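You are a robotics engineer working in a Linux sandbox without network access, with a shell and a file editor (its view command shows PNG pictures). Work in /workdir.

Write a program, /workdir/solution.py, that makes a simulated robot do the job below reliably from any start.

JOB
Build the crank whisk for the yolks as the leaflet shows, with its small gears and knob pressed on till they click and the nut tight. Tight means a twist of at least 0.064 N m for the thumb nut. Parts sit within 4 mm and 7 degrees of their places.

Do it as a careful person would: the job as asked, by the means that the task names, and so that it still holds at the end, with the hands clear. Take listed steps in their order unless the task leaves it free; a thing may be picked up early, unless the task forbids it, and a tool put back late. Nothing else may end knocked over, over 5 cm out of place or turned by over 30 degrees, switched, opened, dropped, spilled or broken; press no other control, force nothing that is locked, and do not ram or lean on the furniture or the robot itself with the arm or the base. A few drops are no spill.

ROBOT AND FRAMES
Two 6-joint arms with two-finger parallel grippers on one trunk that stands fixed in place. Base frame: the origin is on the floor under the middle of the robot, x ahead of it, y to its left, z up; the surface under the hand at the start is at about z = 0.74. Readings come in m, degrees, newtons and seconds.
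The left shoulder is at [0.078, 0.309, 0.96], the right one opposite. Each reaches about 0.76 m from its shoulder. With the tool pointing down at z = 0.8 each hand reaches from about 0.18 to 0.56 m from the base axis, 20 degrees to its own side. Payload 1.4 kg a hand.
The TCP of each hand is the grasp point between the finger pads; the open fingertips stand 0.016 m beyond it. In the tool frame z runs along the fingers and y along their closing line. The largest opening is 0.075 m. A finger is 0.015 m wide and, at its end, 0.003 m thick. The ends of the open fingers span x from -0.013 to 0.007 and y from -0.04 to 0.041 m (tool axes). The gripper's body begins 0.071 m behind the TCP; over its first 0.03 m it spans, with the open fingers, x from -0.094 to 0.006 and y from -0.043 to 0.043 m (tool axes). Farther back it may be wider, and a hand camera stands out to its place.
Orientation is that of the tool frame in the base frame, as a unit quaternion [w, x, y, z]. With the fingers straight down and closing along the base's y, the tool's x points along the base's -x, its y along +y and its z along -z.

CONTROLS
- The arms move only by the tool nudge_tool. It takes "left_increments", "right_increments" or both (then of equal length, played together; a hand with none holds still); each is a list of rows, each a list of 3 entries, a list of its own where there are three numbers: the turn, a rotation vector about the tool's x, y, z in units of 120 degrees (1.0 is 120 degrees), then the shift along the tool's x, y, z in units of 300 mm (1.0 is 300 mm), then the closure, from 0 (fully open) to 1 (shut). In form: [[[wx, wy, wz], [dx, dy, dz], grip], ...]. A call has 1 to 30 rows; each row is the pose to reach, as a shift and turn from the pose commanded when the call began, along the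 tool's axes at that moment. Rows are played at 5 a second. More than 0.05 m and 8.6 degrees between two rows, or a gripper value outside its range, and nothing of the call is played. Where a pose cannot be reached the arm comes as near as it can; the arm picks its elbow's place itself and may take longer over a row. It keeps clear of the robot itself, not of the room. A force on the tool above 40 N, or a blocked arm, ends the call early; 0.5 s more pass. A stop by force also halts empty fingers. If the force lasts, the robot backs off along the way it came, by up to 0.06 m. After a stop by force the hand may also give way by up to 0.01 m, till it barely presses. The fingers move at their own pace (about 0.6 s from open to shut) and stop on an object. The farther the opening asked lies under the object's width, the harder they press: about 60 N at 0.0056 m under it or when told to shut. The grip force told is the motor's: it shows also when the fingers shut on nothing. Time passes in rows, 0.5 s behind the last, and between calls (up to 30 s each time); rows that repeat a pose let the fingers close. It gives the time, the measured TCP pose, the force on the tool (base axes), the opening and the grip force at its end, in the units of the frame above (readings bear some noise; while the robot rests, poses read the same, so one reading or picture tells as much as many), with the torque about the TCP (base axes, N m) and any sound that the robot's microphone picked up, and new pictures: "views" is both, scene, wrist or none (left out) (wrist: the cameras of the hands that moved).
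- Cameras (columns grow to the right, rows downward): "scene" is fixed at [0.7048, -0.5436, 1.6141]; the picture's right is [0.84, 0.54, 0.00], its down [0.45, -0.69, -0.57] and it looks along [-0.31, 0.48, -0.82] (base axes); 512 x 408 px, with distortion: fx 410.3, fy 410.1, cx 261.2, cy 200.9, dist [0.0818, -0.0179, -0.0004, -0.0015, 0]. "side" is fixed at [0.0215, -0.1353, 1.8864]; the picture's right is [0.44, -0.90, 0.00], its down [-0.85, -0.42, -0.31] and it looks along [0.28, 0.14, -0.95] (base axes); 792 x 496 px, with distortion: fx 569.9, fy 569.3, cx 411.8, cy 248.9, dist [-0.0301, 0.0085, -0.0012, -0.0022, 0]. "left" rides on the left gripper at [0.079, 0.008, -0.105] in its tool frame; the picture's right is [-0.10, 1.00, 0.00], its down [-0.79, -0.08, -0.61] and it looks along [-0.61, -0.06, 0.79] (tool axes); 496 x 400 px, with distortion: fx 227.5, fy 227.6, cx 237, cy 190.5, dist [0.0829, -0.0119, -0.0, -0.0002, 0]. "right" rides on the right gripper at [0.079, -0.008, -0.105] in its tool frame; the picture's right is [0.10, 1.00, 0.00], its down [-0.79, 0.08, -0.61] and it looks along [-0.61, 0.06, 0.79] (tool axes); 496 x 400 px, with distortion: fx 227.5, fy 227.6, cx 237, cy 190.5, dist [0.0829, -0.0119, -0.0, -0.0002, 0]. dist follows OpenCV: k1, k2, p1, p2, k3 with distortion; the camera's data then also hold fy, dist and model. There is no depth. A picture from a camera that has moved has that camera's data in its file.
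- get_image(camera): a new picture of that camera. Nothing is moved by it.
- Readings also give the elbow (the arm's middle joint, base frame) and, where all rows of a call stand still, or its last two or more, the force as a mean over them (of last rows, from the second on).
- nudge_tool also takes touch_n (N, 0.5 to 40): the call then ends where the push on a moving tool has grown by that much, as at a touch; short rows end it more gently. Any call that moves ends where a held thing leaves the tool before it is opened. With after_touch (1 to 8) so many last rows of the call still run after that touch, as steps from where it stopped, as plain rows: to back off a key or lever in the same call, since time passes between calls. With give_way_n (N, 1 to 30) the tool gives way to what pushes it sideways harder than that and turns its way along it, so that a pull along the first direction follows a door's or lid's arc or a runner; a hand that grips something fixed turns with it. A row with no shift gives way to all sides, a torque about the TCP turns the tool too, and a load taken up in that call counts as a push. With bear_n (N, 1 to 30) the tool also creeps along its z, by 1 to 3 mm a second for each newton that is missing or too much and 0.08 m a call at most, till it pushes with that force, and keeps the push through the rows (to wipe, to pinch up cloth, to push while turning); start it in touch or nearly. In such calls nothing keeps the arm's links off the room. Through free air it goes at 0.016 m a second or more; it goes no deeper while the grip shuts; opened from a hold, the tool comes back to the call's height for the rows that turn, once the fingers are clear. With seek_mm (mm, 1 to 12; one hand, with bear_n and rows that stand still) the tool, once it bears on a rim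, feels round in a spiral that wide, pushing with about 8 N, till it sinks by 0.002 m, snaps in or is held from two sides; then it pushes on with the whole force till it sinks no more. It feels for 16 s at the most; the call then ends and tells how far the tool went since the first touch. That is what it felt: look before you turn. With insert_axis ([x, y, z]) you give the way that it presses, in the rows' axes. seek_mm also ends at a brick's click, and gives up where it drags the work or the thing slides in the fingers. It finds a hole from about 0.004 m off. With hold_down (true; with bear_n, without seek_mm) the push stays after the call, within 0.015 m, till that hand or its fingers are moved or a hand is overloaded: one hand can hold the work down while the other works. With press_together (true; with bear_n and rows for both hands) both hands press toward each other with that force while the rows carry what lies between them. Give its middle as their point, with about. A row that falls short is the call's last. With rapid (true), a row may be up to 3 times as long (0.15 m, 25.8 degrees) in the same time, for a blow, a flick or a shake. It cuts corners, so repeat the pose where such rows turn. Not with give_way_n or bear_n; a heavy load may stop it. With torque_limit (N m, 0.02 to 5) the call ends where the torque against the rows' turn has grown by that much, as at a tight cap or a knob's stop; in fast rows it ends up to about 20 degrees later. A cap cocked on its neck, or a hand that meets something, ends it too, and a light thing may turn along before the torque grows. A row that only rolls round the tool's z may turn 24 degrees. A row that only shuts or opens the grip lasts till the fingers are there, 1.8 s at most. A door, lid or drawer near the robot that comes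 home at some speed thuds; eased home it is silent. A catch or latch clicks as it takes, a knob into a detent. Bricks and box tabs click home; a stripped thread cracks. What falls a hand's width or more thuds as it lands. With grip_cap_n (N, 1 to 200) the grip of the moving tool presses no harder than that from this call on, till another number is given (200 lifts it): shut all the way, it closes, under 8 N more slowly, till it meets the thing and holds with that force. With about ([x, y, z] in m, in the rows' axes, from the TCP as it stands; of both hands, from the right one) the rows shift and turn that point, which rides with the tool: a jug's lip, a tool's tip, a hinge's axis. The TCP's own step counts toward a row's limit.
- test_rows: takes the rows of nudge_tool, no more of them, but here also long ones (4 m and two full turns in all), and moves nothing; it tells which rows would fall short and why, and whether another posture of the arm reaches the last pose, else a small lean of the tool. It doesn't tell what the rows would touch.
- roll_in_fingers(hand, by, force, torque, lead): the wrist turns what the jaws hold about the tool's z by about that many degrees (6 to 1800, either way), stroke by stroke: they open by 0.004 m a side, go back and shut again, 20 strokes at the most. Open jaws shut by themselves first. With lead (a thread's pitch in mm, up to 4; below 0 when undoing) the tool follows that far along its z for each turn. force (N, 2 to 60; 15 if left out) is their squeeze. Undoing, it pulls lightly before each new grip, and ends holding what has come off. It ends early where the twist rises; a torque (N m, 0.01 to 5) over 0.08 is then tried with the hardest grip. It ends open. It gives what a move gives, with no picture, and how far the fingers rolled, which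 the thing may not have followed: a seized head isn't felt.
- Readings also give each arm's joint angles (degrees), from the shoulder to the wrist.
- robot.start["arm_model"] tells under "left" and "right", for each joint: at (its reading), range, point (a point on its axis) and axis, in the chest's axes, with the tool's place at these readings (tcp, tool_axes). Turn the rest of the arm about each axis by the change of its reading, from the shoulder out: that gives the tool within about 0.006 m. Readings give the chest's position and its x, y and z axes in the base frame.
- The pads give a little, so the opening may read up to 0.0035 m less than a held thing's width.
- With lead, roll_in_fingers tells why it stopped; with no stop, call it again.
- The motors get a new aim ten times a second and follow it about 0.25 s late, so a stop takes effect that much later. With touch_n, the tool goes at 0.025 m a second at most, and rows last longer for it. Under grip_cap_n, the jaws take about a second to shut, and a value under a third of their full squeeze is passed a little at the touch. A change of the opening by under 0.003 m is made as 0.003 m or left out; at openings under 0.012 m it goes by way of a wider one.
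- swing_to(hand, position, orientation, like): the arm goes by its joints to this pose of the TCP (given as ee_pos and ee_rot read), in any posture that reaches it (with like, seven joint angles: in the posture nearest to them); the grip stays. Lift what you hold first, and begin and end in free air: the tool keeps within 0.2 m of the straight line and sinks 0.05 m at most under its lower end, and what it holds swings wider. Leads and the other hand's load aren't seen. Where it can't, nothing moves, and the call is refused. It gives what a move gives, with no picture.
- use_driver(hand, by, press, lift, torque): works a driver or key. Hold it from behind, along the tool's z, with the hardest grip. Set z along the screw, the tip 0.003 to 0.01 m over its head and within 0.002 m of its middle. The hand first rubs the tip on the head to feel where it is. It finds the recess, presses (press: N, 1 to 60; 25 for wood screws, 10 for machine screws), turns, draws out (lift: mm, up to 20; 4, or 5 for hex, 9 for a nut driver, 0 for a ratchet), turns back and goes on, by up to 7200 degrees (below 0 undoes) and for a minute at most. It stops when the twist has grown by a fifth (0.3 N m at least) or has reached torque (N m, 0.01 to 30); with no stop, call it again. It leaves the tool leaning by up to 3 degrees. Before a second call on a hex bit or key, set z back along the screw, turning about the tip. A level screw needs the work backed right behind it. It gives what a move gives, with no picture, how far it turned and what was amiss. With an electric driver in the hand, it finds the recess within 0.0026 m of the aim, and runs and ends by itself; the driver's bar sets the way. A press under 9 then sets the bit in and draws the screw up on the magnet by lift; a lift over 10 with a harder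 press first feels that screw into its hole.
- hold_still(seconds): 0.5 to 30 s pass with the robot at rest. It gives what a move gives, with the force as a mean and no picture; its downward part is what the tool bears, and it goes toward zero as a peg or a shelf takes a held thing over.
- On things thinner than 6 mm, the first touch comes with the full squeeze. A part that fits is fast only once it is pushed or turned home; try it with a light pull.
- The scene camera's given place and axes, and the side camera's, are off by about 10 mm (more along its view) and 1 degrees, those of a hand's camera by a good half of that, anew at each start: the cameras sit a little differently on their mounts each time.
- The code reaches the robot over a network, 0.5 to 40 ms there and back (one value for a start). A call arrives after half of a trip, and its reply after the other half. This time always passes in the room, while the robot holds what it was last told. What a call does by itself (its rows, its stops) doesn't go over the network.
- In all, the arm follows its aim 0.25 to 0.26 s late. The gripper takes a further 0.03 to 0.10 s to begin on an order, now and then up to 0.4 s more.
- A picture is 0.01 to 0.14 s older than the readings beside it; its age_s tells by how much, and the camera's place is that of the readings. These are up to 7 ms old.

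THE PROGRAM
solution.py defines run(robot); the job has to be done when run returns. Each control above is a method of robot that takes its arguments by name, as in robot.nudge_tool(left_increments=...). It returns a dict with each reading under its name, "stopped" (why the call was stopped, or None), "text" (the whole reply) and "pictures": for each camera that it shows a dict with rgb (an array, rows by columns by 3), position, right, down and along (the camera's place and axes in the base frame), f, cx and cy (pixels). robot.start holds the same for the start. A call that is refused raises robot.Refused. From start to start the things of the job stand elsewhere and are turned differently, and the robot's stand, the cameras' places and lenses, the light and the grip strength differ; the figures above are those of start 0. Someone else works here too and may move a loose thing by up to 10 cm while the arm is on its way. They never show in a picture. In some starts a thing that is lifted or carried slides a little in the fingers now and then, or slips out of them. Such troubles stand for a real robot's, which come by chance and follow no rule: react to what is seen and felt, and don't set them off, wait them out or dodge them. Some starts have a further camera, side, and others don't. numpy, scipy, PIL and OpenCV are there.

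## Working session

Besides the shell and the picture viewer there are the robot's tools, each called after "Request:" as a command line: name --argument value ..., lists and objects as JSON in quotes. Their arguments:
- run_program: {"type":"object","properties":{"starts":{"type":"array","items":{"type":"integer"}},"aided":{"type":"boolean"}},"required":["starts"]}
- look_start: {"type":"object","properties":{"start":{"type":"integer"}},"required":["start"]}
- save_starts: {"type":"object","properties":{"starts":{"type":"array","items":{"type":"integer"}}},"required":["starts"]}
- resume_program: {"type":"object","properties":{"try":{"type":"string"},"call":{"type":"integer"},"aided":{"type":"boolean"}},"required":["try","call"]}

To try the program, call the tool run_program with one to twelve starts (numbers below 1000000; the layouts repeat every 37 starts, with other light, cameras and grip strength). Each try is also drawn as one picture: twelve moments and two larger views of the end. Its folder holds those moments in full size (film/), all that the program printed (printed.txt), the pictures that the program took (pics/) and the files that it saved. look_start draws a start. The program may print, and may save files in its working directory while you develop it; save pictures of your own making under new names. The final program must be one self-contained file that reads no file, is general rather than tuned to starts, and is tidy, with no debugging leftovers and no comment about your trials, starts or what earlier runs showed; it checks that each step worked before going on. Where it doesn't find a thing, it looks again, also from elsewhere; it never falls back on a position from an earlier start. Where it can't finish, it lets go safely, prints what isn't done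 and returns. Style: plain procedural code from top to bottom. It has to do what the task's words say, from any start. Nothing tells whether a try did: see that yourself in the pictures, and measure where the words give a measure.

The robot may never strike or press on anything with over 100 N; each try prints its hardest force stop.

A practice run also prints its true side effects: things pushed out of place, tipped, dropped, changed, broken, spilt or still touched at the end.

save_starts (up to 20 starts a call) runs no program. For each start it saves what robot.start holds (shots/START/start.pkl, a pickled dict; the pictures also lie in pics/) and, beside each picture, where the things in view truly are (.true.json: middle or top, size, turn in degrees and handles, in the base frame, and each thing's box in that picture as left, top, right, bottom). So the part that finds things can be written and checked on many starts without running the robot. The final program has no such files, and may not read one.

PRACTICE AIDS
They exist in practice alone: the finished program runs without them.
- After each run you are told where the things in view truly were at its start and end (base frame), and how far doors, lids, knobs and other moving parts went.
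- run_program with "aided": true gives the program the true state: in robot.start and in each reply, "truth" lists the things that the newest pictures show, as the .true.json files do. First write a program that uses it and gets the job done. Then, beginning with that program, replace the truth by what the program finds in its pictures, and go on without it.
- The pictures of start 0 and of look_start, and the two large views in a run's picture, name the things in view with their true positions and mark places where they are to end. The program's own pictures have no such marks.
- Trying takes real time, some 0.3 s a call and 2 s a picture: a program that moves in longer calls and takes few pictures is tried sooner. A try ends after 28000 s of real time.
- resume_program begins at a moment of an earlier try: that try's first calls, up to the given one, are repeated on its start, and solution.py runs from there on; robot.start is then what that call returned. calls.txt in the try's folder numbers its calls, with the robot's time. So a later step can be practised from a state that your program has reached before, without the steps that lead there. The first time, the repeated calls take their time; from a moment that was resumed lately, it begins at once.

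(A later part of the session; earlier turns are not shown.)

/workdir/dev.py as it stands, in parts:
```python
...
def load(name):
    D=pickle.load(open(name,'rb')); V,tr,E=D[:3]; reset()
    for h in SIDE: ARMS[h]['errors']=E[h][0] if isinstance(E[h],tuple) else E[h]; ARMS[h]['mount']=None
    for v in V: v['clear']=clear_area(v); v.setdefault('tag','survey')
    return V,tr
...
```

```bash
cd /workdir; ls runs/009_start0; head -c 2500 runs/009_start0/printed.txt; grep -l test_rows src/*.py; ls runs/009_start0/*.txt; sed -n 110,254p src/h_grip.py
```

```text
calls.txt
film
film.png
log.pkl
pics
printed.txt
solution.py
src/exp5.py
runs/009_start0/calls.txt
runs/009_start0/printed.txt
    if HANDLING[kind]["round"]:
        leaving = with_leeway(leaving, 1).min(1, keepdims=True)
    total = grasp_table(kind)[1] + taking + leaving
    return total.min(), np.unravel_index(total.argmin(), total.shape)


def clutter(*but):
    """A search tree, in plan, of all that stands on the table and the boards."""
    points = obstacles(*but).data
    return cKDTree(points[points[:, 2] > level_at(points, -0.001) + 0.003, :2])


def reach_of(hand, points):
    return np.linalg.norm((points - shoulder(hand))[..., :2], axis=-1)


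def even_cells(radius, step=0.015):
    """Places on the table or on a board with level ground all round them."""
    cells = table_cells(step)
    cells = cells[on_table(cells, radius + 0.025)]
    levels = level_at(cells[:, None] + shift_grid(radius, radius / 4))
    cells[:, 2] = levels[:, 0]
    return cells[np.ptp(levels, axis=1) == 0]


def resting_places(hand, then, thing, count, border=0.06):
    """A few free places for a thing, handy for one hand and then for the next, and some border away from the table's
    edges: its pose at rest in each, and the poses in which it may be let go there, with their extra costs."""
    kind, spec, random = thing["kind"], HANDLING[thing["kind"]], WORLD["random"]
    radius = 0.068 if kind in ("lid", "cover") else 0.055 if kind in ("beater", "crank", "drive gear") else 0.035
    cells, tree = even_cells(radius), clutter(thing)
    room = tree.query(cells[:, :2])[0] - radius
    cost = (np.maximum(reach_of(hand, cells) - 0.45, 0) + 1.3 * np.maximum(reach_of(then, cells) - 0.42, 0)
            + 2 * np.maximum(0.32 - cells[:, 0], 0) + 2 * np.maximum(0.07 - room, 0) + 0.02 * random.random(len(cells)))
    cost += 0.1 * ~on_table(cells, border)
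    cost[room < 0.005] = np.inf
    upright = KINDS[kind]["rests"][0] == 0
    toppled = upright and thing["pose"][2, 2] < 0.6
    for _ in range(count):
        if not np.isfinite(cost).any():
            return
        spot = cells[cost.argmin()]
        cost[np.linalg.norm(cells - spot, axis=1) < 0.07] = np.inf
        yaws = np.arange(0, 360, 72) + 72 * random.random()
        tilts = [t for t in KINDS[kind]["rests"] if 0 < t < 170 and (toppled or not upright)] + [0] * upright
        for tilt in tilts:
            for yaw in yaws[:1] if spec["round"] and not tilt else yaws:
                rest = set_down(kind, yaw_turn(yaw) @ turn([0, np.radians(tilt), 0]), spot)
                releases = [(0, rest)]
                if toppled and not tilt:
                    releases += [(2 * share, set_down(kind, yaw_turn(y) @ turn([0, np.radians(share * spec["tip"]), 0]), spot))
                                 for y in yaws for share in (0.5, 1)]
                if tree.query(place(rest, SKINS[kind][::5])[:, :2])[0].min() > 0.012:
                    yield rest, releases


def plan_grasp(thing, seat):
    """Choose a hand and a grasp to bring a thing to its seat, or first to a handier place, which is then given too."""
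    kind, random = thing["kind"], WORLD["random"]
    grasps, rise = grasp_table(kind)[0], HANDLING[kind]["rise"] / 1000
    takes = {hand: grasp_costs(hand, thing, thing["pose"], HOVER) for hand in SIDE}
    seats = {hand: grasp_costs(hand, thing, seat, rise) for hand in SIDE}
    failures = WORLD["failures"]
    for hand in SIDE:
        takes[hand] += 0.5 * min(failures, 4) * (random.random((len(grasps), 1)) + random.random(36))
        if kind == "nut":
            lean, arc = np.degrees(np.arccos(-grasps[:, 0, 2, 2].round(4))), 10 * np.isfinite(seats[hand]).sum(1)
            seats[hand] += np.where((lean < 40) & (arc >= 60), 6 * (lean > 1) + lean / 6 + 300 / (arc + 1) - 1.5, np.inf)[:, None]
    options = [cheapest(kind, takes[hand], seats[hand]) + (hand, None) for hand in SIDE]
    direct = min(option[0] for option in options)  #dev
    hand, then = (min(SIDE, key=lambda h: (costs[h] + grasp_table(kind)[1]).min()) for costs in (takes, seats))
    for enough, count in ((7 + failures, 3), (22, 12)):
        if min(option[0] for option in options) < enough:
            break
        for rest, releases in resting_places(hand, then, thing, count):
            later = min(cheapest(kind, grasp_costs(h, thing, rest, HOVER, seats[h]), seats[h])[0] for h in SIDE)
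            for extra, release in releases:
                cost, index = cheapest(kind, takes[hand], grasp_costs(hand, thing, release, HOVER, takes[hand]))
                options.append((0.4 * cost + extra + min(later, 30) + 1 + 2 * thing.get("shifts", 0), index, hand, release))
    cost, index, hand, release = min(options, key=lambda option: option[0])
    if np.isinf(cost):
        raise Trouble(f"no way to take the {kind}")
    grasp = inverse(thing["pose"]) @ levelled(kind, thing["pose"]) @ grasps[index]
    note("plan", kind, hand, "direct", direct, "cost", cost, "lean", round(np.degrees(np.arctan2(grasps[index[0], 0, 0, 2], -grasps[index[0], 0, 2, 2]))), "take", takes[hand][index], "own", grasp_table(kind)[1][index], "stage" if release is not None else "")  #dev
    return hand, grasp, release


def whisk_places(bowl):
    """Places for the bowl in which both hands can work on it freely, the best first, and no two much alike."""
    cells, tree = even_cells(0.064), clutter(bowl)
    cells = cells[tree.query(cells[:, :2])[0] > 0.082]
    poses = np.array([bowl["pose"]] + [frame(yaw_turn(yaw), cell) for cell in cells for yaw in range(0, 360, 30)])
    posts = (poses @ np.r_[np.array(POST) / 1000, 0, 1])[:, :3]
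    handles = (poses @ (-0.115, 0, 0, 1))[:, :3]
    left, right = reach_of("left", posts), reach_of("right", posts)
    cost = (6 * np.maximum(np.minimum(left, right) - 0.41, 0) + 1.5 * np.maximum(right - 0.45, 0)
            + np.maximum(left - 0.47, 0) + 3 * np.maximum(0.33 - poses[:, 0, 3], 0)
            + 3 * np.maximum(0.12 - tree.query(poses[:, :2, 3])[0], 0) + np.maximum(0.1 - tree.query(handles[:, :2])[0], 0)
            + 0.15 * np.linalg.norm(poses[:, :3, 3] - bowl["pose"][:3, 3], axis=1) + 0.2 * (np.arange(len(poses)) > 0))
    for _ in range(min(25, len(poses))):
        best = cost.argmin()
        yield cost[best], poses[best]
        cost[(np.linalg.norm(handles - handles[best], axis=1) < 0.06) & (np.linalg.norm(posts - posts[best], axis=1) < 0.04)] += 0.1
        cost[best] = np.inf


def taking_cost(thing, others):
    """The cost of the best grasp of a loose part among some other things, 15 at the most."""
    things, WORLD["things"] = WORLD["things"], others
    cost = min((grasp_costs(hand, thing, thing["pose"], HOVER) + grasp_table(thing["kind"])[1]).min() for hand in SIDE)
    WORLD["things"] = things
    return min(cost, 15)


def hindrance(bowl, pose):
    """How much harder the whisk, built in some pose, makes it to take the parts near it."""
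    others, total = [thing for thing in WORLD["things"] if thing is not bowl], 0.0
    whisk = [dict(kind="bowl", pose=pose), dict(kind="lid", pose=shifted(pose, UP * 0.078))]
    for thing in others:
        if thing["kind"] in HANDLING and np.linalg.norm((thing["pose"] - pose)[:2, 3]) < 0.26:
            cost = taking_cost(thing, others + whisk[:1 if thing["kind"] in ("beater", "lid") else 2])
            if cost > 5:
                total += max(cost - max(taking_cost(thing, others), 5), 0)
    return total


def plan_bowl(bowl):
    """The hand, the grasp and the new pose for moving the bowl, or None if it may stay."""
    takes = {hand: grasp_costs(hand, bowl, bowl["pose"], HOVER) for hand in SIDE}
    best, plan = np.inf, None
    for cost, pose in whisk_places(bowl):
        if cost > best - 0.03:
            break
        option = None
        if not np.array_equal(pose, bowl["pose"]):
            effort, index, hand = min(cheapest("bowl", takes[h], grasp_costs(h, bowl, pose, HOVER, takes[h])) + (h,) for h in SIDE)
            if effort > 6:
                continue
            option = hand, grasp_table("bowl")[0][index], pose
        base = cost  #dev
        cost += 0.05 * hindrance(bowl, pose)
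        note("  place", base, cost, pose[:2, 3], heading(pose[:2, 0]))  #dev
        if cost < best:
            best, plan = cost, option
    return plan
```

```bash
cd /workdir; cat src/c_fit.py
```

```text
CELL = 0.0002
MARCH = np.r_[np.arange(0.0008, 0.012, 0.0008), np.arange(0.012, 0.11, 0.002)]


def filled(outline):
    """A polygon drawn into cells, a little smaller than it is, and the corner of these cells."""
    corner = outline.min(0) - 3 * CELL
    cells = np.zeros(np.ceil((outline.max(0) - corner) / CELL + 4).astype(int)[::-1], np.uint8)
    cv2.fillPoly(cells, [np.round((outline - corner) / CELL).astype(np.int32)], 1)
    return cv2.erode(cells, np.ones((3, 3))) > 0, corner


def revolved(profile, x=0.0, y=0.0, clear=False):
    """A turned shape from (radius, height) in mm, listed up the outside and down the inside."""
    profile = np.array(profile, float) / 1000
    return dict(kind="revolved", profile=profile, at=np.array([x, y, 0]) / 1000, clear=clear,
                cells=filled(np.where(profile == 0, (-2 * CELL, 0), profile)))


def prism(outline, low, high):
    outline = np.array(outline, float) / 1000
    return dict(kind="prism", outline=outline, low=low / 1000, high=high / 1000, clear=False, cells=filled(outline))


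def wire(path, radius):
    return dict(kind="wire", path=np.array(path, float) / 1000, radius=radius / 1000, clear=True)


def inside(solids, points):
    """Which points, given in a part's frame, lie in its opaque shapes."""
    found = np.zeros(points.shape[:-1], bool)
    for solid in solids:
        if solid["clear"]:
            continue
        cells, corner = solid["cells"]
        if solid["kind"] == "revolved":
            u, v = np.hypot(points[..., 0] - solid["at"][0], points[..., 1] - solid["at"][1]), points[..., 2]
            level = True
        else:
            u, v = points[..., 0], points[..., 1]
            level = (points[..., 2] > solid["low"] + CELL) & (points[..., 2] < solid["high"] - CELL)
        column = np.clip((u - corner[0]) / CELL + 0.5, 0, cells.shape[1] - 1).astype(int)
        row = np.clip((v - corner[1]) / CELL + 0.5, 0, cells.shape[0] - 1).astype(int)
        found |= cells[row, column] & level
    return found


def along_lines(starts, ends, spacing):
    """Points spread along line pieces, with their directions."""
    lengths = np.linalg.norm(ends - starts, axis=1)
    counts = np.maximum(np.round(lengths / spacing), 1).astype(int)
    piece = np.repeat(np.arange(len(counts)), counts)
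    share = (np.arange(len(piece)) - (np.cumsum(counts) - counts)[piece] + 0.5) / counts[piece]
    return starts[piece] + (ends - starts)[piece] * share[:, None], (ends - starts)[piece] / lengths[piece, None]


def solid_edges(solid, eye, spacing):
    """Creases and contours of a shape as seen from eye: a list of points with their directions."""
    if solid["kind"] == "prism":
        flat = solid["outline"]
        levels = [np.c_[flat, np.full(len(flat), z)] for z in (solid["low"], solid["high"])]
        sides = unit(np.roll(levels[0], -1, 0) - levels[0])
        sharp = np.cross(np.roll(sides, 1, 0), sides)[:, 2] > 0.7
        return [along_lines(level, np.roll(level, -1, 0), 1.5 * spacing) for level in levels] \
            + [along_lines(levels[0][sharp], levels[1][sharp], 2 * spacing)]
    if solid["kind"] == "wire":
        points, tangents = along_lines(solid["path"][:-1], solid["path"][1:], 3 * spacing)
        across = unit(np.cross(tangents, points - eye)) * solid["radius"]
        return [(points + across, tangents), (points - across, tangents)]
    profile, eye = solid["profile"], eye - solid["at"]
    steps = np.roll(profile, -1, 0) - profile
    normals = unit(steps[:, ::-1] * (1, -1))
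    edges = []
    for k, (r, z) in enumerate(profile):
        if r > 0:
            count = int(np.clip(6.3 * r / spacing, 14, 30 + 900 * r))
            angle = np.arange(count) * 2 * np.pi / count
            out = np.stack([np.cos(angle), np.sin(angle), 0 * angle], 1)
            faces = [n[0] * (out @ eye - r) + n[1] * (eye[2] - z) > 0 for n in (normals[k - 1], normals[k])]
            crease = normals[k - 1] @ normals[k] < 0.8
            out = out[(faces[0] != faces[1]) | (crease & (faces[0] | solid["clear"]))]
            edges.append((solid["at"] + r * out + z * UP, out[:, [1, 0, 2]] * (-1, 1, 0)))
        n = normals[k]
        if n[0] > 0.2 and r > 0:
            cosine = (n[0] * r + n[1] * (z - eye[2])) / (n[0] * np.hypot(eye[0], eye[1]) + 1e-9)
            if abs(cosine) < 0.97:
                angle = np.arctan2(eye[1], eye[0]) + np.arccos(cosine) * np.array([-1, 1])
                out = np.stack([np.cos(angle), np.sin(angle), 0 * angle], 1)
                starts = solid["at"] + r * out + z * UP
                edges.append(along_lines(starts, starts + steps[k, 0] * out + steps[k, 1] * UP, spacing))
    return edges


def part_edges(solids, pose, view, covers=(), spacing=0.0015):
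    """The edge points of a part that nothing of itself or of covers hides, with their directions."""
    eye = view["camera"][:3, 3]
    own_eye = place(inverse(pose), eye)
    edges = [edge for solid in solids for edge in solid_edges(solid, own_eye, spacing)]
    points, tangents = (np.concatenate(column) for column in zip(*edges))
    sight = points[:, None] + unit(own_eye - points)[:, None] * MARCH[:, None]
    hidden = inside(solids, sight).any(1)
    for other, other_pose in covers:
        hidden[~hidden] = inside(other, place(inverse(other_pose) @ pose, sight[~hidden])).any(1)
    return place(pose, points[~hidden]), tangents[~hidden] @ pose[:3, :3].T


def edge_pixels(view, points, tangents):
    """Pixels of edge points and the edges' normals there."""
    spots = project(view, points)
    along = project(view, points + 1e-4 * tangents) - spots
    return spots, unit(along[..., ::-1] * (-1, 1) + 1e-9)


def edge_field(view, blur=0.0):
    """For each pixel its edge's direction, doubled in angle; the length tends to 1 at a clear edge."""
    fields = view.setdefault("fields", {})
    if blur not in fields:
        if blur:
            fields[blur] = cv2.GaussianBlur(edge_field(view), (0, 0), blur)
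        else:
            smooth = cv2.GaussianBlur(view["rgb"].astype(np.float32), (0, 0), 0.6)
            level = cv2.GaussianBlur(smooth.mean(-1), (0, 0), 2)[..., None] + 40
            gx, gy = (cv2.Sobel(smooth, -1, a, 1 - a, scale=0.125) / level for a in (1, 0))
            field = np.stack([(gx * gx - gy * gy).mean(-1), (2 * gx * gy).mean(-1)], -1)
            size = (gx * gx + gy * gy).mean(-1, keepdims=True)
            fields[blur] = field / (size + 0.025 ** 2) * view["clear"][..., None]
    return fields[blur]


def agreement(view, spots, normals, blur=0.0):
    field = sample(edge_field(view, blur), spots)
    nx, ny = normals[..., 0], normals[..., 1]
    return field[..., 0] * (nx * nx - ny * ny) + field[..., 1] * 2 * nx * ny


def support(solids, pose, views, covers=()):
    """How well the pictures show a part's edges at a pose, from 0 to 1."""
    total, count = 0.0, 20.0
    for view in views:
        spots, normals = edge_pixels(view, *part_edges(solids, pose, view, covers))
        total += agreement(view, spots, normals).sum()
        count += sample(view["clear"], spots).sum()
    return total / count


def edge_misses(view, spots, normals, reach):
    """How far along their normals the edges in a picture lie from spots, and how sure that is."""
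    offsets = np.arange(-reach - 2, reach + 2.01, 0.25)
    lines = spots[:, None] + normals[:, None] * offsets[:, None]
    along = normals[:, None, ::-1] * (-1, 1)
    colours = sum(sample(view["rgb"], lines + k * along).astype(np.float32) for k in (-1, 0, 1)) / 3
    rise = 4 * gaussian_filter1d(colours, 2.4, 1, order=1)[:, 7:-7]
    strength = np.sqrt((rise ** 2).mean(-1)) / (colours.mean((1, 2))[:, None] + 40)
    before, middle, after, offsets = strength[:, :-2], strength[:, 1:-1], strength[:, 2:], offsets[8:-8]
    merit = (middle >= before) * (middle > after) * middle / (middle + 0.05) * np.exp(-(offsets / reach) ** 2)
    pick = np.arange(len(spots)), merit.argmax(1)
    bend = np.minimum(before[pick] - 2 * middle[pick] + after[pick], -1e-6)
    miss = offsets[pick[1]] + np.clip(0.125 * (before[pick] - after[pick]) / bend, -0.125, 0.125)
    sure = (merit[pick] > 0) * middle[pick] ** 2 / (middle[pick] ** 2 + 0.03 ** 2)
    return miss, sure * (sample(view["clear"], spots + normals * miss[:, None]) > 0.99)


def fit_pose(solids, pose, views, spread, covers=(), reaches=(4, 3, 2, 1.5, 1.5), expected=None):
    """Draw a part's edges onto those in the pictures.

    spread tells how far (mm and degrees, along and about the axes of the views' frame) it may be from expected.
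    """
    expected = pose if expected is None else expected
    prior = np.diag((np.array(spread) * np.r_[[1e-3] * 3, [np.pi / 180] * 3]) ** -2.0)
    for reach in reaches:
        normal, slope = prior.copy(), prior @ twist_between(pose, expected)
        for view in views:
            points, tangents = part_edges(solids, pose, view, covers)
            spots, normals = edge_pixels(view, points, tangents)
            if len(spots) < 5:
                continue
            miss, sure = edge_misses(view, spots, normals, reach)
            shift = ((project(view, points[:, None] + 1e-5 * np.eye(3)) - spots[:, None]) * normals[:, None]).sum(-1)
            J = np.c_[shift / 1e-5, np.cross(points - pose[:3, 3], shift / 1e-5), normals]
            weight = 2 * sure / (1 + (2.5 * miss / reach) ** 2)
            H, g = J.T @ (J * weight[:, None]), J.T @ (miss * weight)
            shake = H[:6, 6:] @ np.linalg.inv(H[6:, 6:] + np.eye(2) / 0.4 ** 2)
            normal += H[:6, :6] - shake @ H[6:, :6]
            slope += g[:6] - shake @ g[6:]
        pose = nudged(pose, np.linalg.solve(normal, slope))
    return pose


def twist_scores(solids, pose, views, covers=(), spacing=0.003):
    """A function that tells for many small twists of a pose how well the pictures show the part there."""
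    seen = []
    for view in views:
        points, tangents = part_edges(solids, pose, view, covers, spacing)
        spots, normals = edge_pixels(view, points, tangents)
        shift = (project(view, points[:, None] + 1e-3 * np.eye(3)) - spots[:, None]) / 1e-3
        moves = np.concatenate([shift, np.cross((points - pose[:3, 3])[..., None], shift, axis=1)], 1)
        seen.append((view, spots[:, None], normals[:, None], moves))

    def scores(twists, blur):
        total, count = 0.0, 10.0
        for view, spots, normals, moves in seen:
            spots = spots + twists @ moves
            total = total + agreement(view, spots, normals, blur).sum(0)
            count = count + 0.7 * sample(view["clear"], spots).sum(0) + 0.3 * len(spots)
        return total / count

    return scores


def search_pose(solids, poses, views, shifts, blur, covers=()):
    """Try each pose with each shift; returns the best shift of each pose as (score, pose), best first."""
    ranked = []
    for pose in poses:
        scores = twist_scores(solids, pose, views, covers)(np.c_[shifts, 0 * shifts], blur)
        ranked.append((scores.max(), shifted(pose, shifts[scores.argmax()])))
    return sorted(ranked, key=lambda entry: -entry[0])


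def hunt_pose(solids, pose, views, spread, covers=(), pivot=None):
    """Narrow a cloud of poses down to the one that the pictures show best."""
    random = np.random.default_rng(0)
    lever = np.zeros(3) if pivot is None else pose[:3, 3] - pivot
    scale = np.array(spread) * np.r_[[1e-3] * 3, [np.pi / 180] * 3]
    scores = twist_scores(solids, pose, views, covers, 0.002)
    cloud = random.normal(size=(900, 6))
    for blur, keep, step in ((2.0, 60, 0.4), (1.0, 40, 0.25), (1.0, 30, 0.15), (0.0, 20, 0.1), (0.0, 10, 0.05),
                             (0.0, 1, 0)):
        twists = cloud * scale
        twists[:, :3] += np.cross(twists[:, 3:], lever)
        best = np.argsort(0.002 * (cloud ** 2).sum(1) - scores(twists, blur))[:keep]
        cloud = np.r_[cloud[best], cloud[random.choice(best, 300)] + step * random.normal(size=(300, 6))]
    return nudged(pose, twists[best[0]])


def track_pose(solids, pose, views, spread, covers=(), pivot=None):
    """Fit a pose closely; one that lies farther off is taken where the pictures show it clearly better."""
    near, far = (fit_pose(solids, start, views, spread, covers, (3, 2, 1.5, 1.5))
                 for start in (pose, hunt_pose(solids, pose, views, spread, covers, pivot)))
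    return far if support(solids, far, views, covers) > 1.06 * support(solids, near, views, covers) else near


def apparent_pose(solids, pose, view, across, along, covers):
    """Where one picture shows a thing, which may be some mm off across and along the line of sight."""
    sight = unit(pose[:3, 3] - view["camera"][:3, 3])
    side = unit(np.cross(view["camera"][:3, 1], sight))
    axes = frame(np.array([side, np.cross(sight, side), sight]))
    edge_field(view)
    return inverse(axes) @ track_pose(solids, axes @ pose, [dict(view, camera=axes @ view["camera"])],
                                      [across, across, along, 0.1, 0.1, 0.1], [(s, axes @ M) for s, M in covers])


def shift_grid(reach, step, heights=(0.0,)):
    axis = np.arange(-round(reach / step), round(reach / step) + 1) * step
    return np.array([(x, y, z) for x in axis for y in axis for z in heights if np.hypot(x, y) <= reach + step / 2])
```

```bash
cd /workdir; cat src/exp5.py; python3 -c "
import pickle
L=pickle.load(open('runs/009_start0/log.pkl','rb'))
print(type(L),len(L))
for x in (L if isinstance(L,list) else list(L))[:4]: print(str(x)[:900])
"; sed -n 1,400p src/f_find.py | grep -n "^def \|^[A-Z_]* =" ; grep -n "def shown" -A14 src/f_find.py; grep -n "def covers_near" -A10 src/f_find.py; grep -n "def spins" -A6 src/f_find.py; cat ed.py build.sh final.sh
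```

```text
import pickle
def run(robot):
    begin(robot); rng=np.random.default_rng(int(robot.start['left_ee_pos'][0]*1e5)); L=[]; h='left'
    swing('right',mirrored('right',PARK)); swing('left',PARK)
    while len(L)<350:
        q=rng.uniform(np.radians([-80,-75,-66,-170,-78,-112]),np.radians([75,100,76,-12,78,112])); M=forward(h,q)
        if M[2,2]>.1 or M[2,3]<.745 or M[2,3]>1.2 or M[0,3]<.15 or (place(M,hand_balls(.03)[:,:3])[:,2]-hand_balls(.03)[:,3]).min()<.74: continue
        steps=inverse(forward(h,ARMS[h]['aim']))@forward(h,np.linspace(ARMS[h]['aim'],q,7)[1:])
        rows=[[(np.degrees(turn_vector(D[:3,:3]))/120).tolist(),(D[:3,3]/.3).tolist(),0.] for D in steps]
        try: r=robot.test_rows(left_increments=rows); L.append((q,r['text']))
        except robot.Refused as e: L.append((q,'refused '+str(e)))
    pickle.dump(L,open('log.pkl','wb'))
<class 'list'> 350
(array([-1.08722469,  1.23856292, -0.73256529, -1.52508451,  1.35700862,
        1.08811668]), 'every row is in reach')
(array([ 0.27484792,  0.15180291,  1.04237813, -2.3048911 , -0.85988696,
        0.43009852]), 'every row is in reach')
(array([ 1.16864973, -0.71735017,  0.71323853, -1.40840848,  0.15433754,
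        0.83598732]), 'every row is in reach')
(array([-0.07620749, -0.90832562,  0.91434343, -1.08089507,  0.34011444,
        1.01792204]), 'every row is in reach')
3:MAP_STEP = 0.002
4:TABLE_WIDTH = 1.22
5:WHOLE_AREA = (0.1, -0.75), (0.95, 0.95)
8:def bare_colour(view):
18:def table_colour(view):
26:def shades(view, pixels):
32:def unexplained(view):
45:def table_map(views, low, high, rise=0.0):
67:def likeness(chart, shade, tolerance):
71:def on_table(points, margin=0.0):
77:def find_table(chart):
88:def best_place(chart, merit, weights, yaws, allowed=1.0):
100:def views_of(views, point, count=5, farthest=0.45):
112:def find_furniture(chart, views):
130:def find_room(views):
141:def level_at(points, inset=0.0):
151:def spot_of(kind, pose):
155:def set_down(kind, R, spot):
162:def spins(kind):
166:def covers_near(point, but=None):
172:def polish(kind, pose, views, covers):
192:def locate(kind, views, spot, reach, rests, covers):
213:def patches(chart, kind):
233:def shade_of(kind, pose, views):
244:def overlap(a, b):
250:def missing_kinds():
255:def admit(fit, least):
264:def shown(kind, pose, views, covers=()):
269:def trust(kind, pose, views, covers):
279:def doubts_of(kind, pose):
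284:def find_parts(views, low, high, least, tries):
264:def shown(kind, pose, views, covers=()):
265-    """How well pictures show a part's edges: about 1 or more where it truly is."""
266-    return support(SHAPES[kind], pose, views, covers) / KINDS[kind]["support"]
267-
268-
269-def trust(kind, pose, views, covers):
270-    """How far the edges and the colour in pictures bear a part out: about 1 or more where it truly is."""
271-    usual = KINDS[kind]["shade"] or (0, 0, 0)
272-    off = np.linalg.norm((shade_of(kind, pose, views) - usual) * (1, 1, 0.3 * bool(KINDS[kind]["shade"])))
273-    edges = shown(kind, pose, views, covers)
274-    if kind == "beater":
275-        edges = min(edges, support(SHAPES[kind][1:], pose, views, covers) / 0.3)
276-    return edges / (1 + (off / (0.3 + 0.55 * np.linalg.norm(usual[:2]))) ** 4)
277-
278-
166:def covers_near(point, but=None):
167-    """The shapes that may hide something at a point."""
168-    return [(SHAPES[t["kind"]], t["pose"]) for t in WORLD["things"] if t is not but and t["kind"] != "leaflet"
169-            and np.linalg.norm(t["pose"][:2, 3] - point[:2]) < (0.25 if t["kind"] in BOARDS else 0.13)]
170-
171-
172-def polish(kind, pose, views, covers):
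173-    """Fit a loose part closely, given that it lies on something. Returns the trust in its pose, and that pose."""
174-    solids = SHAPES[kind]
175-    pose = free = fit_pose(solids, pose, views, [3, 3, 3, 6, 6, 6], covers)
176-    even = np.ptp(level_at(place(pose, SKINS[kind]))) == 0
162:def spins(kind):
163-    return [yaw_turn(spin) for spin in np.arange(0, KINDS[kind]["repeat"] - 0.1, KINDS[kind]["yaw_step"])]
164-
165-
166-def covers_near(point, but=None):
167-    """The shapes that may hide something at a point."""
168-    return [(SHAPES[t["kind"]], t["pose"]) for t in WORLD["things"] if t is not but and t["kind"] != "leaflet"
def sub(f,a,b,n=1):
    f=[x for x in __import__('glob').glob(f'/workdir/src/{f}_*.py')][0] if len(f)==1 else f
    s=open(f).read(); assert s.count(a)>=1,(f,a); open(f,'w').write(s.replace(a,b,n))
def fn(f,name,new):
    import re,glob
    f=glob.glob(f'/workdir/src/{f}_*.py')[0]; s=open(f).read()
    m=re.search(r'^def '+name+r'\(.*?(?=^\n\n^\S|\Z)',s,re.S|re.M); assert m,name
    open(f,'w').write(s[:m.start()]+new.strip('\n')+'\n'+s[m.end():])
#!/bin/bash
# build.sh [extra files]: concatenates src/[a-y]_*.py and the extras into solution.py
cd /workdir; cat src/[a-y]_*.py "$@" > solution.py; python3 -m py_compile solution.py && wc -l solution.py
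#!/bin/bash
# final.sh: builds the self-contained solution.py without dev lines
cd /workdir; cat src/[a-y]_*.py | grep -v '#dev$' > solution.py; python3 -m py_compile solution.py && wc -l solution.py; python3 -m pyflakes solution.py 2>/dev/null; grep -n 'note(\|snap(\|checkpoint(\|DEV\|traceback' solution.py
```

```bash
cd /workdir; python3 -c "
import pickle
L=pickle.load(open('runs/009_start0/log.pkl','rb'))+pickle.load(open('runs/009_start1/log.pkl','rb'))
T=[t for q,t in L if t!='every row is in reach']
print(len(T))
for t in T[:6]: print(repr(t[:600]))
"; sed -n 141,303p src/f_find.py
```

```text
107
'left hand would fall short: row 5, 6 (row 5: joint 6 at its end (1 is at the shoulder); short by 0.034 m and 125.0 degrees; another posture of the arm reaches the last pose)'
'left hand would fall short: row 6 (row 6: joint 4 at its end (1 is at the shoulder); short by 0.032 m and 149.0 degrees; another posture of the arm reaches the last pose)'
'left hand would fall short: row 5, 6 (row 5: joint 4, 6 at its end (1 is at the shoulder); short by 0.037 m and 113.0 degrees; another posture of the arm reaches the last pose)'
'left hand would fall short: row 6 (row 6: joint 4 at its end (1 is at the shoulder); short by 0.048 m and 192.0 degrees; another posture of the arm reaches the last pose)'
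'left hand would fall short: row 6 (row 6: joint 4 at its end (1 is at the shoulder); short by 0.085 m and 199.0 degrees; another posture of the arm reaches the last pose)'
"left hand would fall short: row 6 (row 6: the arm can't take that pose from this posture; short by 0.098 m and 261.0 degrees; another posture of the arm reaches the last pose)"
def level_at(points, inset=0.0):
    """The height of the table or of a board under points."""
    levels = np.full(points.shape[:-1], TABLE)
    for thing in WORLD["things"]:
        if thing["kind"] in BOARDS:
            flat = place(inverse(thing["pose"]), points)[..., :2]
            levels[(np.abs(flat) < SHAPES[thing["kind"]][0]["outline"].max(0) - inset).all(-1)] = TABLE + 0.01
    return levels


def spot_of(kind, pose):
    return place(pose, np.array(KINDS[kind]["spot"]) / 1000)


def set_down(kind, R, spot):
    """The pose of a part so turned, with its middle over spot, that just touches what is under it."""
    pose = frame(R, spot - R @ KINDS[kind]["spot"] / 1000)
    points = place(pose, SKINS[kind][::3])
    return shifted(pose, UP * (level_at(points, 0.002) - points[:, 2]).max())


def spins(kind):
    return [yaw_turn(spin) for spin in np.arange(0, KINDS[kind]["repeat"] - 0.1, KINDS[kind]["yaw_step"])]


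def covers_near(point, but=None):
    """The shapes that may hide something at a point."""
    return [(SHAPES[t["kind"]], t["pose"]) for t in WORLD["things"] if t is not but and t["kind"] != "leaflet"
            and np.linalg.norm(t["pose"][:2, 3] - point[:2]) < (0.25 if t["kind"] in BOARDS else 0.13)]


def polish(kind, pose, views, covers):
    """Fit a loose part closely, given that it lies on something. Returns the trust in its pose, and that pose."""
    solids = SHAPES[kind]
    pose = free = fit_pose(solids, pose, views, [3, 3, 3, 6, 6, 6], covers)
    even = np.ptp(level_at(place(pose, SKINS[kind]))) == 0
    tilt = angle_between(pose[:3, 2], UP)
    lean = min((rest - tilt for rest in KINDS[kind]["rests"]), key=abs)
    lying = abs(lean) < (14 if even else 3)
    R = turn(unit(np.cross(UP, pose[:3, 2]) + 1e-9) * np.radians(lean * lying)) @ pose[:3, :3]
    spot = spot_of(kind, pose)
    rise = spot_of(kind, set_down(kind, R, spot))[2] - spot[2]
    sight = unit(views[0]["camera"][:3, 3] - spot)
    if even or abs(rise) > 0.002:
        pose = set_down(kind, R, spot + sight * rise / max(sight[2], 0.5))
    sway = (0.1 if abs(R[2, 2]) > 0.99 else 2) if lying else 4
    pose = fit_pose(solids, pose, views, [3, 3, 0.1 if even else 0.7, sway, sway, 6], covers, (3, 2, 1.5))
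    fits = (trust(kind, pose, views, covers), pose), (0.7 * trust(kind, free, views, covers), free)
    return max(fits, key=lambda fit: fit[0])


def locate(kind, views, spot, reach, rests, covers):
    """The best pose of a part whose middle is within reach of spot. Returns the trust in it, and that pose."""
    solids, best = SHAPES[kind], (-1.0, None)
    uneven = np.ptp(level_at(spot + shift_grid(np.ptp(SKINS[kind], axis=0).max() / 2 + reach, 0.005))) > 0
    lean = (4 if kind in ("bowl", "lid", "cover") else 11) if uneven else 2
    for tilt in rests:
        tipped = turn([0, np.radians(tilt), 0])
        turns = [yaw_turn(yaw) @ tipped for yaw in range(0, 360, 8 if kind == "beater" else 20)]
        poses = [set_down(kind, R, spot) for R in (turns if tilt % 180 else tipped @ spins(kind))]
        if uneven:
            poses = [shifted(pose, UP * (TABLE - place(pose, SKINS[kind][::3])[:, 2].min())) for pose in poses]
        ranked = search_pose(solids, poses, views[:4], shift_grid(reach, 0.0025, (0, 0.005, 0.01) if uneven else (0,)), 1.5)
        for _, pose in ranked[:3 + 2 * uneven]:
            for _ in range(1 + uneven):
                pose = hunt_pose(solids, pose, views, [2, 2, 2 if uneven else 0.5, lean, lean, 4], covers, spot_of(kind, pose))
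                if KINDS[kind]["repeat"] < 360:
                    pose = search_pose(solids, pose @ frame(spins(kind)), views, shift_grid(0.001, 0.001), 0.0)[0][1]
            best = max(best, polish(kind, pose, views, covers), key=lambda entry: entry[0])
    return best


def patches(chart, kind):
    """Places in a map that look like a kind of part, likeliest first."""
    spec, grid = KINDS[kind], chart["grid"]
    if kind == "cover":
        radii = np.hypot(*np.mgrid[-9:10, -9:10]) * MAP_STEP
        ring, hole = (cv2.filter2D(chart["shades"][..., 2], -1, mask / mask.sum())
                      for mask in ((radii > 0.012) & (radii < 0.017), radii < 0.009))
        merit = np.clip(np.minimum(ring + 0.1, ring - hole), 0, 1) * 2
    elif spec["shade"]:
        merit = likeness(chart, spec["shade"], 0.13 + 0.19 * np.linalg.norm(spec["shade"][:2]))
    else:
        steps = cv2.morphologyEx(grid[..., 2], cv2.MORPH_GRADIENT, np.ones((4, 4))) > 0
        merit = 3 * chart["relief"] * np.where(steps, 0.25, 1)
    small, blur = spec["size"] == 6, spec["size"] / 1000 / MAP_STEP
    merit = merit * on_table(grid, 0.004 if small else 0.008)
    merit = cv2.GaussianBlur(merit, (0, 0), blur) - small * cv2.GaussianBlur(merit, (0, 0), 3 * blur)
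    peaks = (merit == cv2.dilate(merit, np.ones((17, 17)))) & (merit > 0.1)
    return grid[peaks][np.argsort(-merit[peaks])]


def shade_of(kind, pose, views):
    """The middle shade of a part's outer faces in pictures."""
    solids = [solid for solid in SHAPES[kind] if not solid["clear"]]
    points = place(pose, surface(solids, 0.004))
    seen = []
    for view in views:
        pixels = project(view, points)
        seen.append(shades(view, pixels)[sample(view["clear"], pixels) > 0.99])
    return np.median(np.concatenate(seen + [np.zeros((1, 3))]), 0)


def overlap(a, b):
    """The share of one thing's surface that lies at or in another."""
    near = cKDTree(place(b["pose"], SKINS[b["kind"]])).query(place(a["pose"], SKINS[a["kind"]][::3]), distance_upper_bound=0.004)
    return np.isfinite(near[0]).mean()


def missing_kinds():
    known = [thing["kind"] for thing in WORLD["things"]]
    return [kind for kind, spec in KINDS.items() for _ in range(spec["count"] - known.count(kind))]


def admit(fit, least):
    """Add a find to the known things if it is missing, well borne out, and lies in no other part."""
    parts = [thing for thing in WORLD["things"] if thing["kind"] in KINDS]
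    if fit["kind"] not in missing_kinds() or fit["trust"] < least or any(overlap(fit, part) > 0.3 for part in parts):
        return False
    WORLD["things"].append(fit)
    return True


def shown(kind, pose, views, covers=()):
    """How well pictures show a part's edges: about 1 or more where it truly is."""
    return support(SHAPES[kind], pose, views, covers) / KINDS[kind]["support"]


def trust(kind, pose, views, covers):
    """How far the edges and the colour in pictures bear a part out: about 1 or more where it truly is."""
    usual = KINDS[kind]["shade"] or (0, 0, 0)
    off = np.linalg.norm((shade_of(kind, pose, views) - usual) * (1, 1, 0.3 * bool(KINDS[kind]["shade"])))
    edges = shown(kind, pose, views, covers)
    if kind == "beater":
        edges = min(edges, support(SHAPES[kind][1:], pose, views, covers) / 0.3)
    return edges / (1 + (off / (0.3 + 0.55 * np.linalg.norm(usual[:2]))) ** 4)


def doubts_of(kind, pose):
    """How often a part was thought to be about here and then did not show."""
    return sum(k == kind and np.linalg.norm(at - spot_of(kind, pose)) < 0.02 for k, at in WORLD["doubted"])


def find_parts(views, low, high, least, tries):
    """Look in an area for the parts that are missing, and add what is found with some least trust to the known things."""
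    WORLD["fits"] = {}  #dev
    for kinds in [[kind] for kind in KINDS if KINDS[kind]["shade"]] + [[kind for kind in KINDS if not KINDS[kind]["shade"]]]:
        count, fits = sum(map(missing_kinds().count, kinds)), []
        if not count:
            continue
        chart = table_map(views, low, high, {"cover": 0.033, "beater": 0.0}.get(kinds[0], 0.008))
        for spot in patches(chart, kinds[0])[:2 * count + tries]:
            near = [dict(view, fields={}) for view in views_of(views, spot)]
            for kind in kinds:
                if kind in missing_kinds() and len(near) > 1:
                    reach = 0.01 if KINDS[kind]["size"] < 7 else 0.025 if KINDS[kind]["shade"] else 0.033
                    score, pose = locate(kind, near, spot, reach, KINDS[kind]["rests"], covers_near(spot))
                    fits.append(dict(kind=kind, pose=pose, trust=(score > 0.5) * score * 0.8 ** doubts_of(kind, pose)))
                    if admit(fits[-1], 1.0):
                        break
        WORLD["fits"][kinds[0]] = [(f["kind"][0]+'%.2f'%(f["trust"])) for f in fits]  #dev
        for fit in sorted(fits, key=lambda entry: -entry["trust"]):
            admit(fit, least)
```

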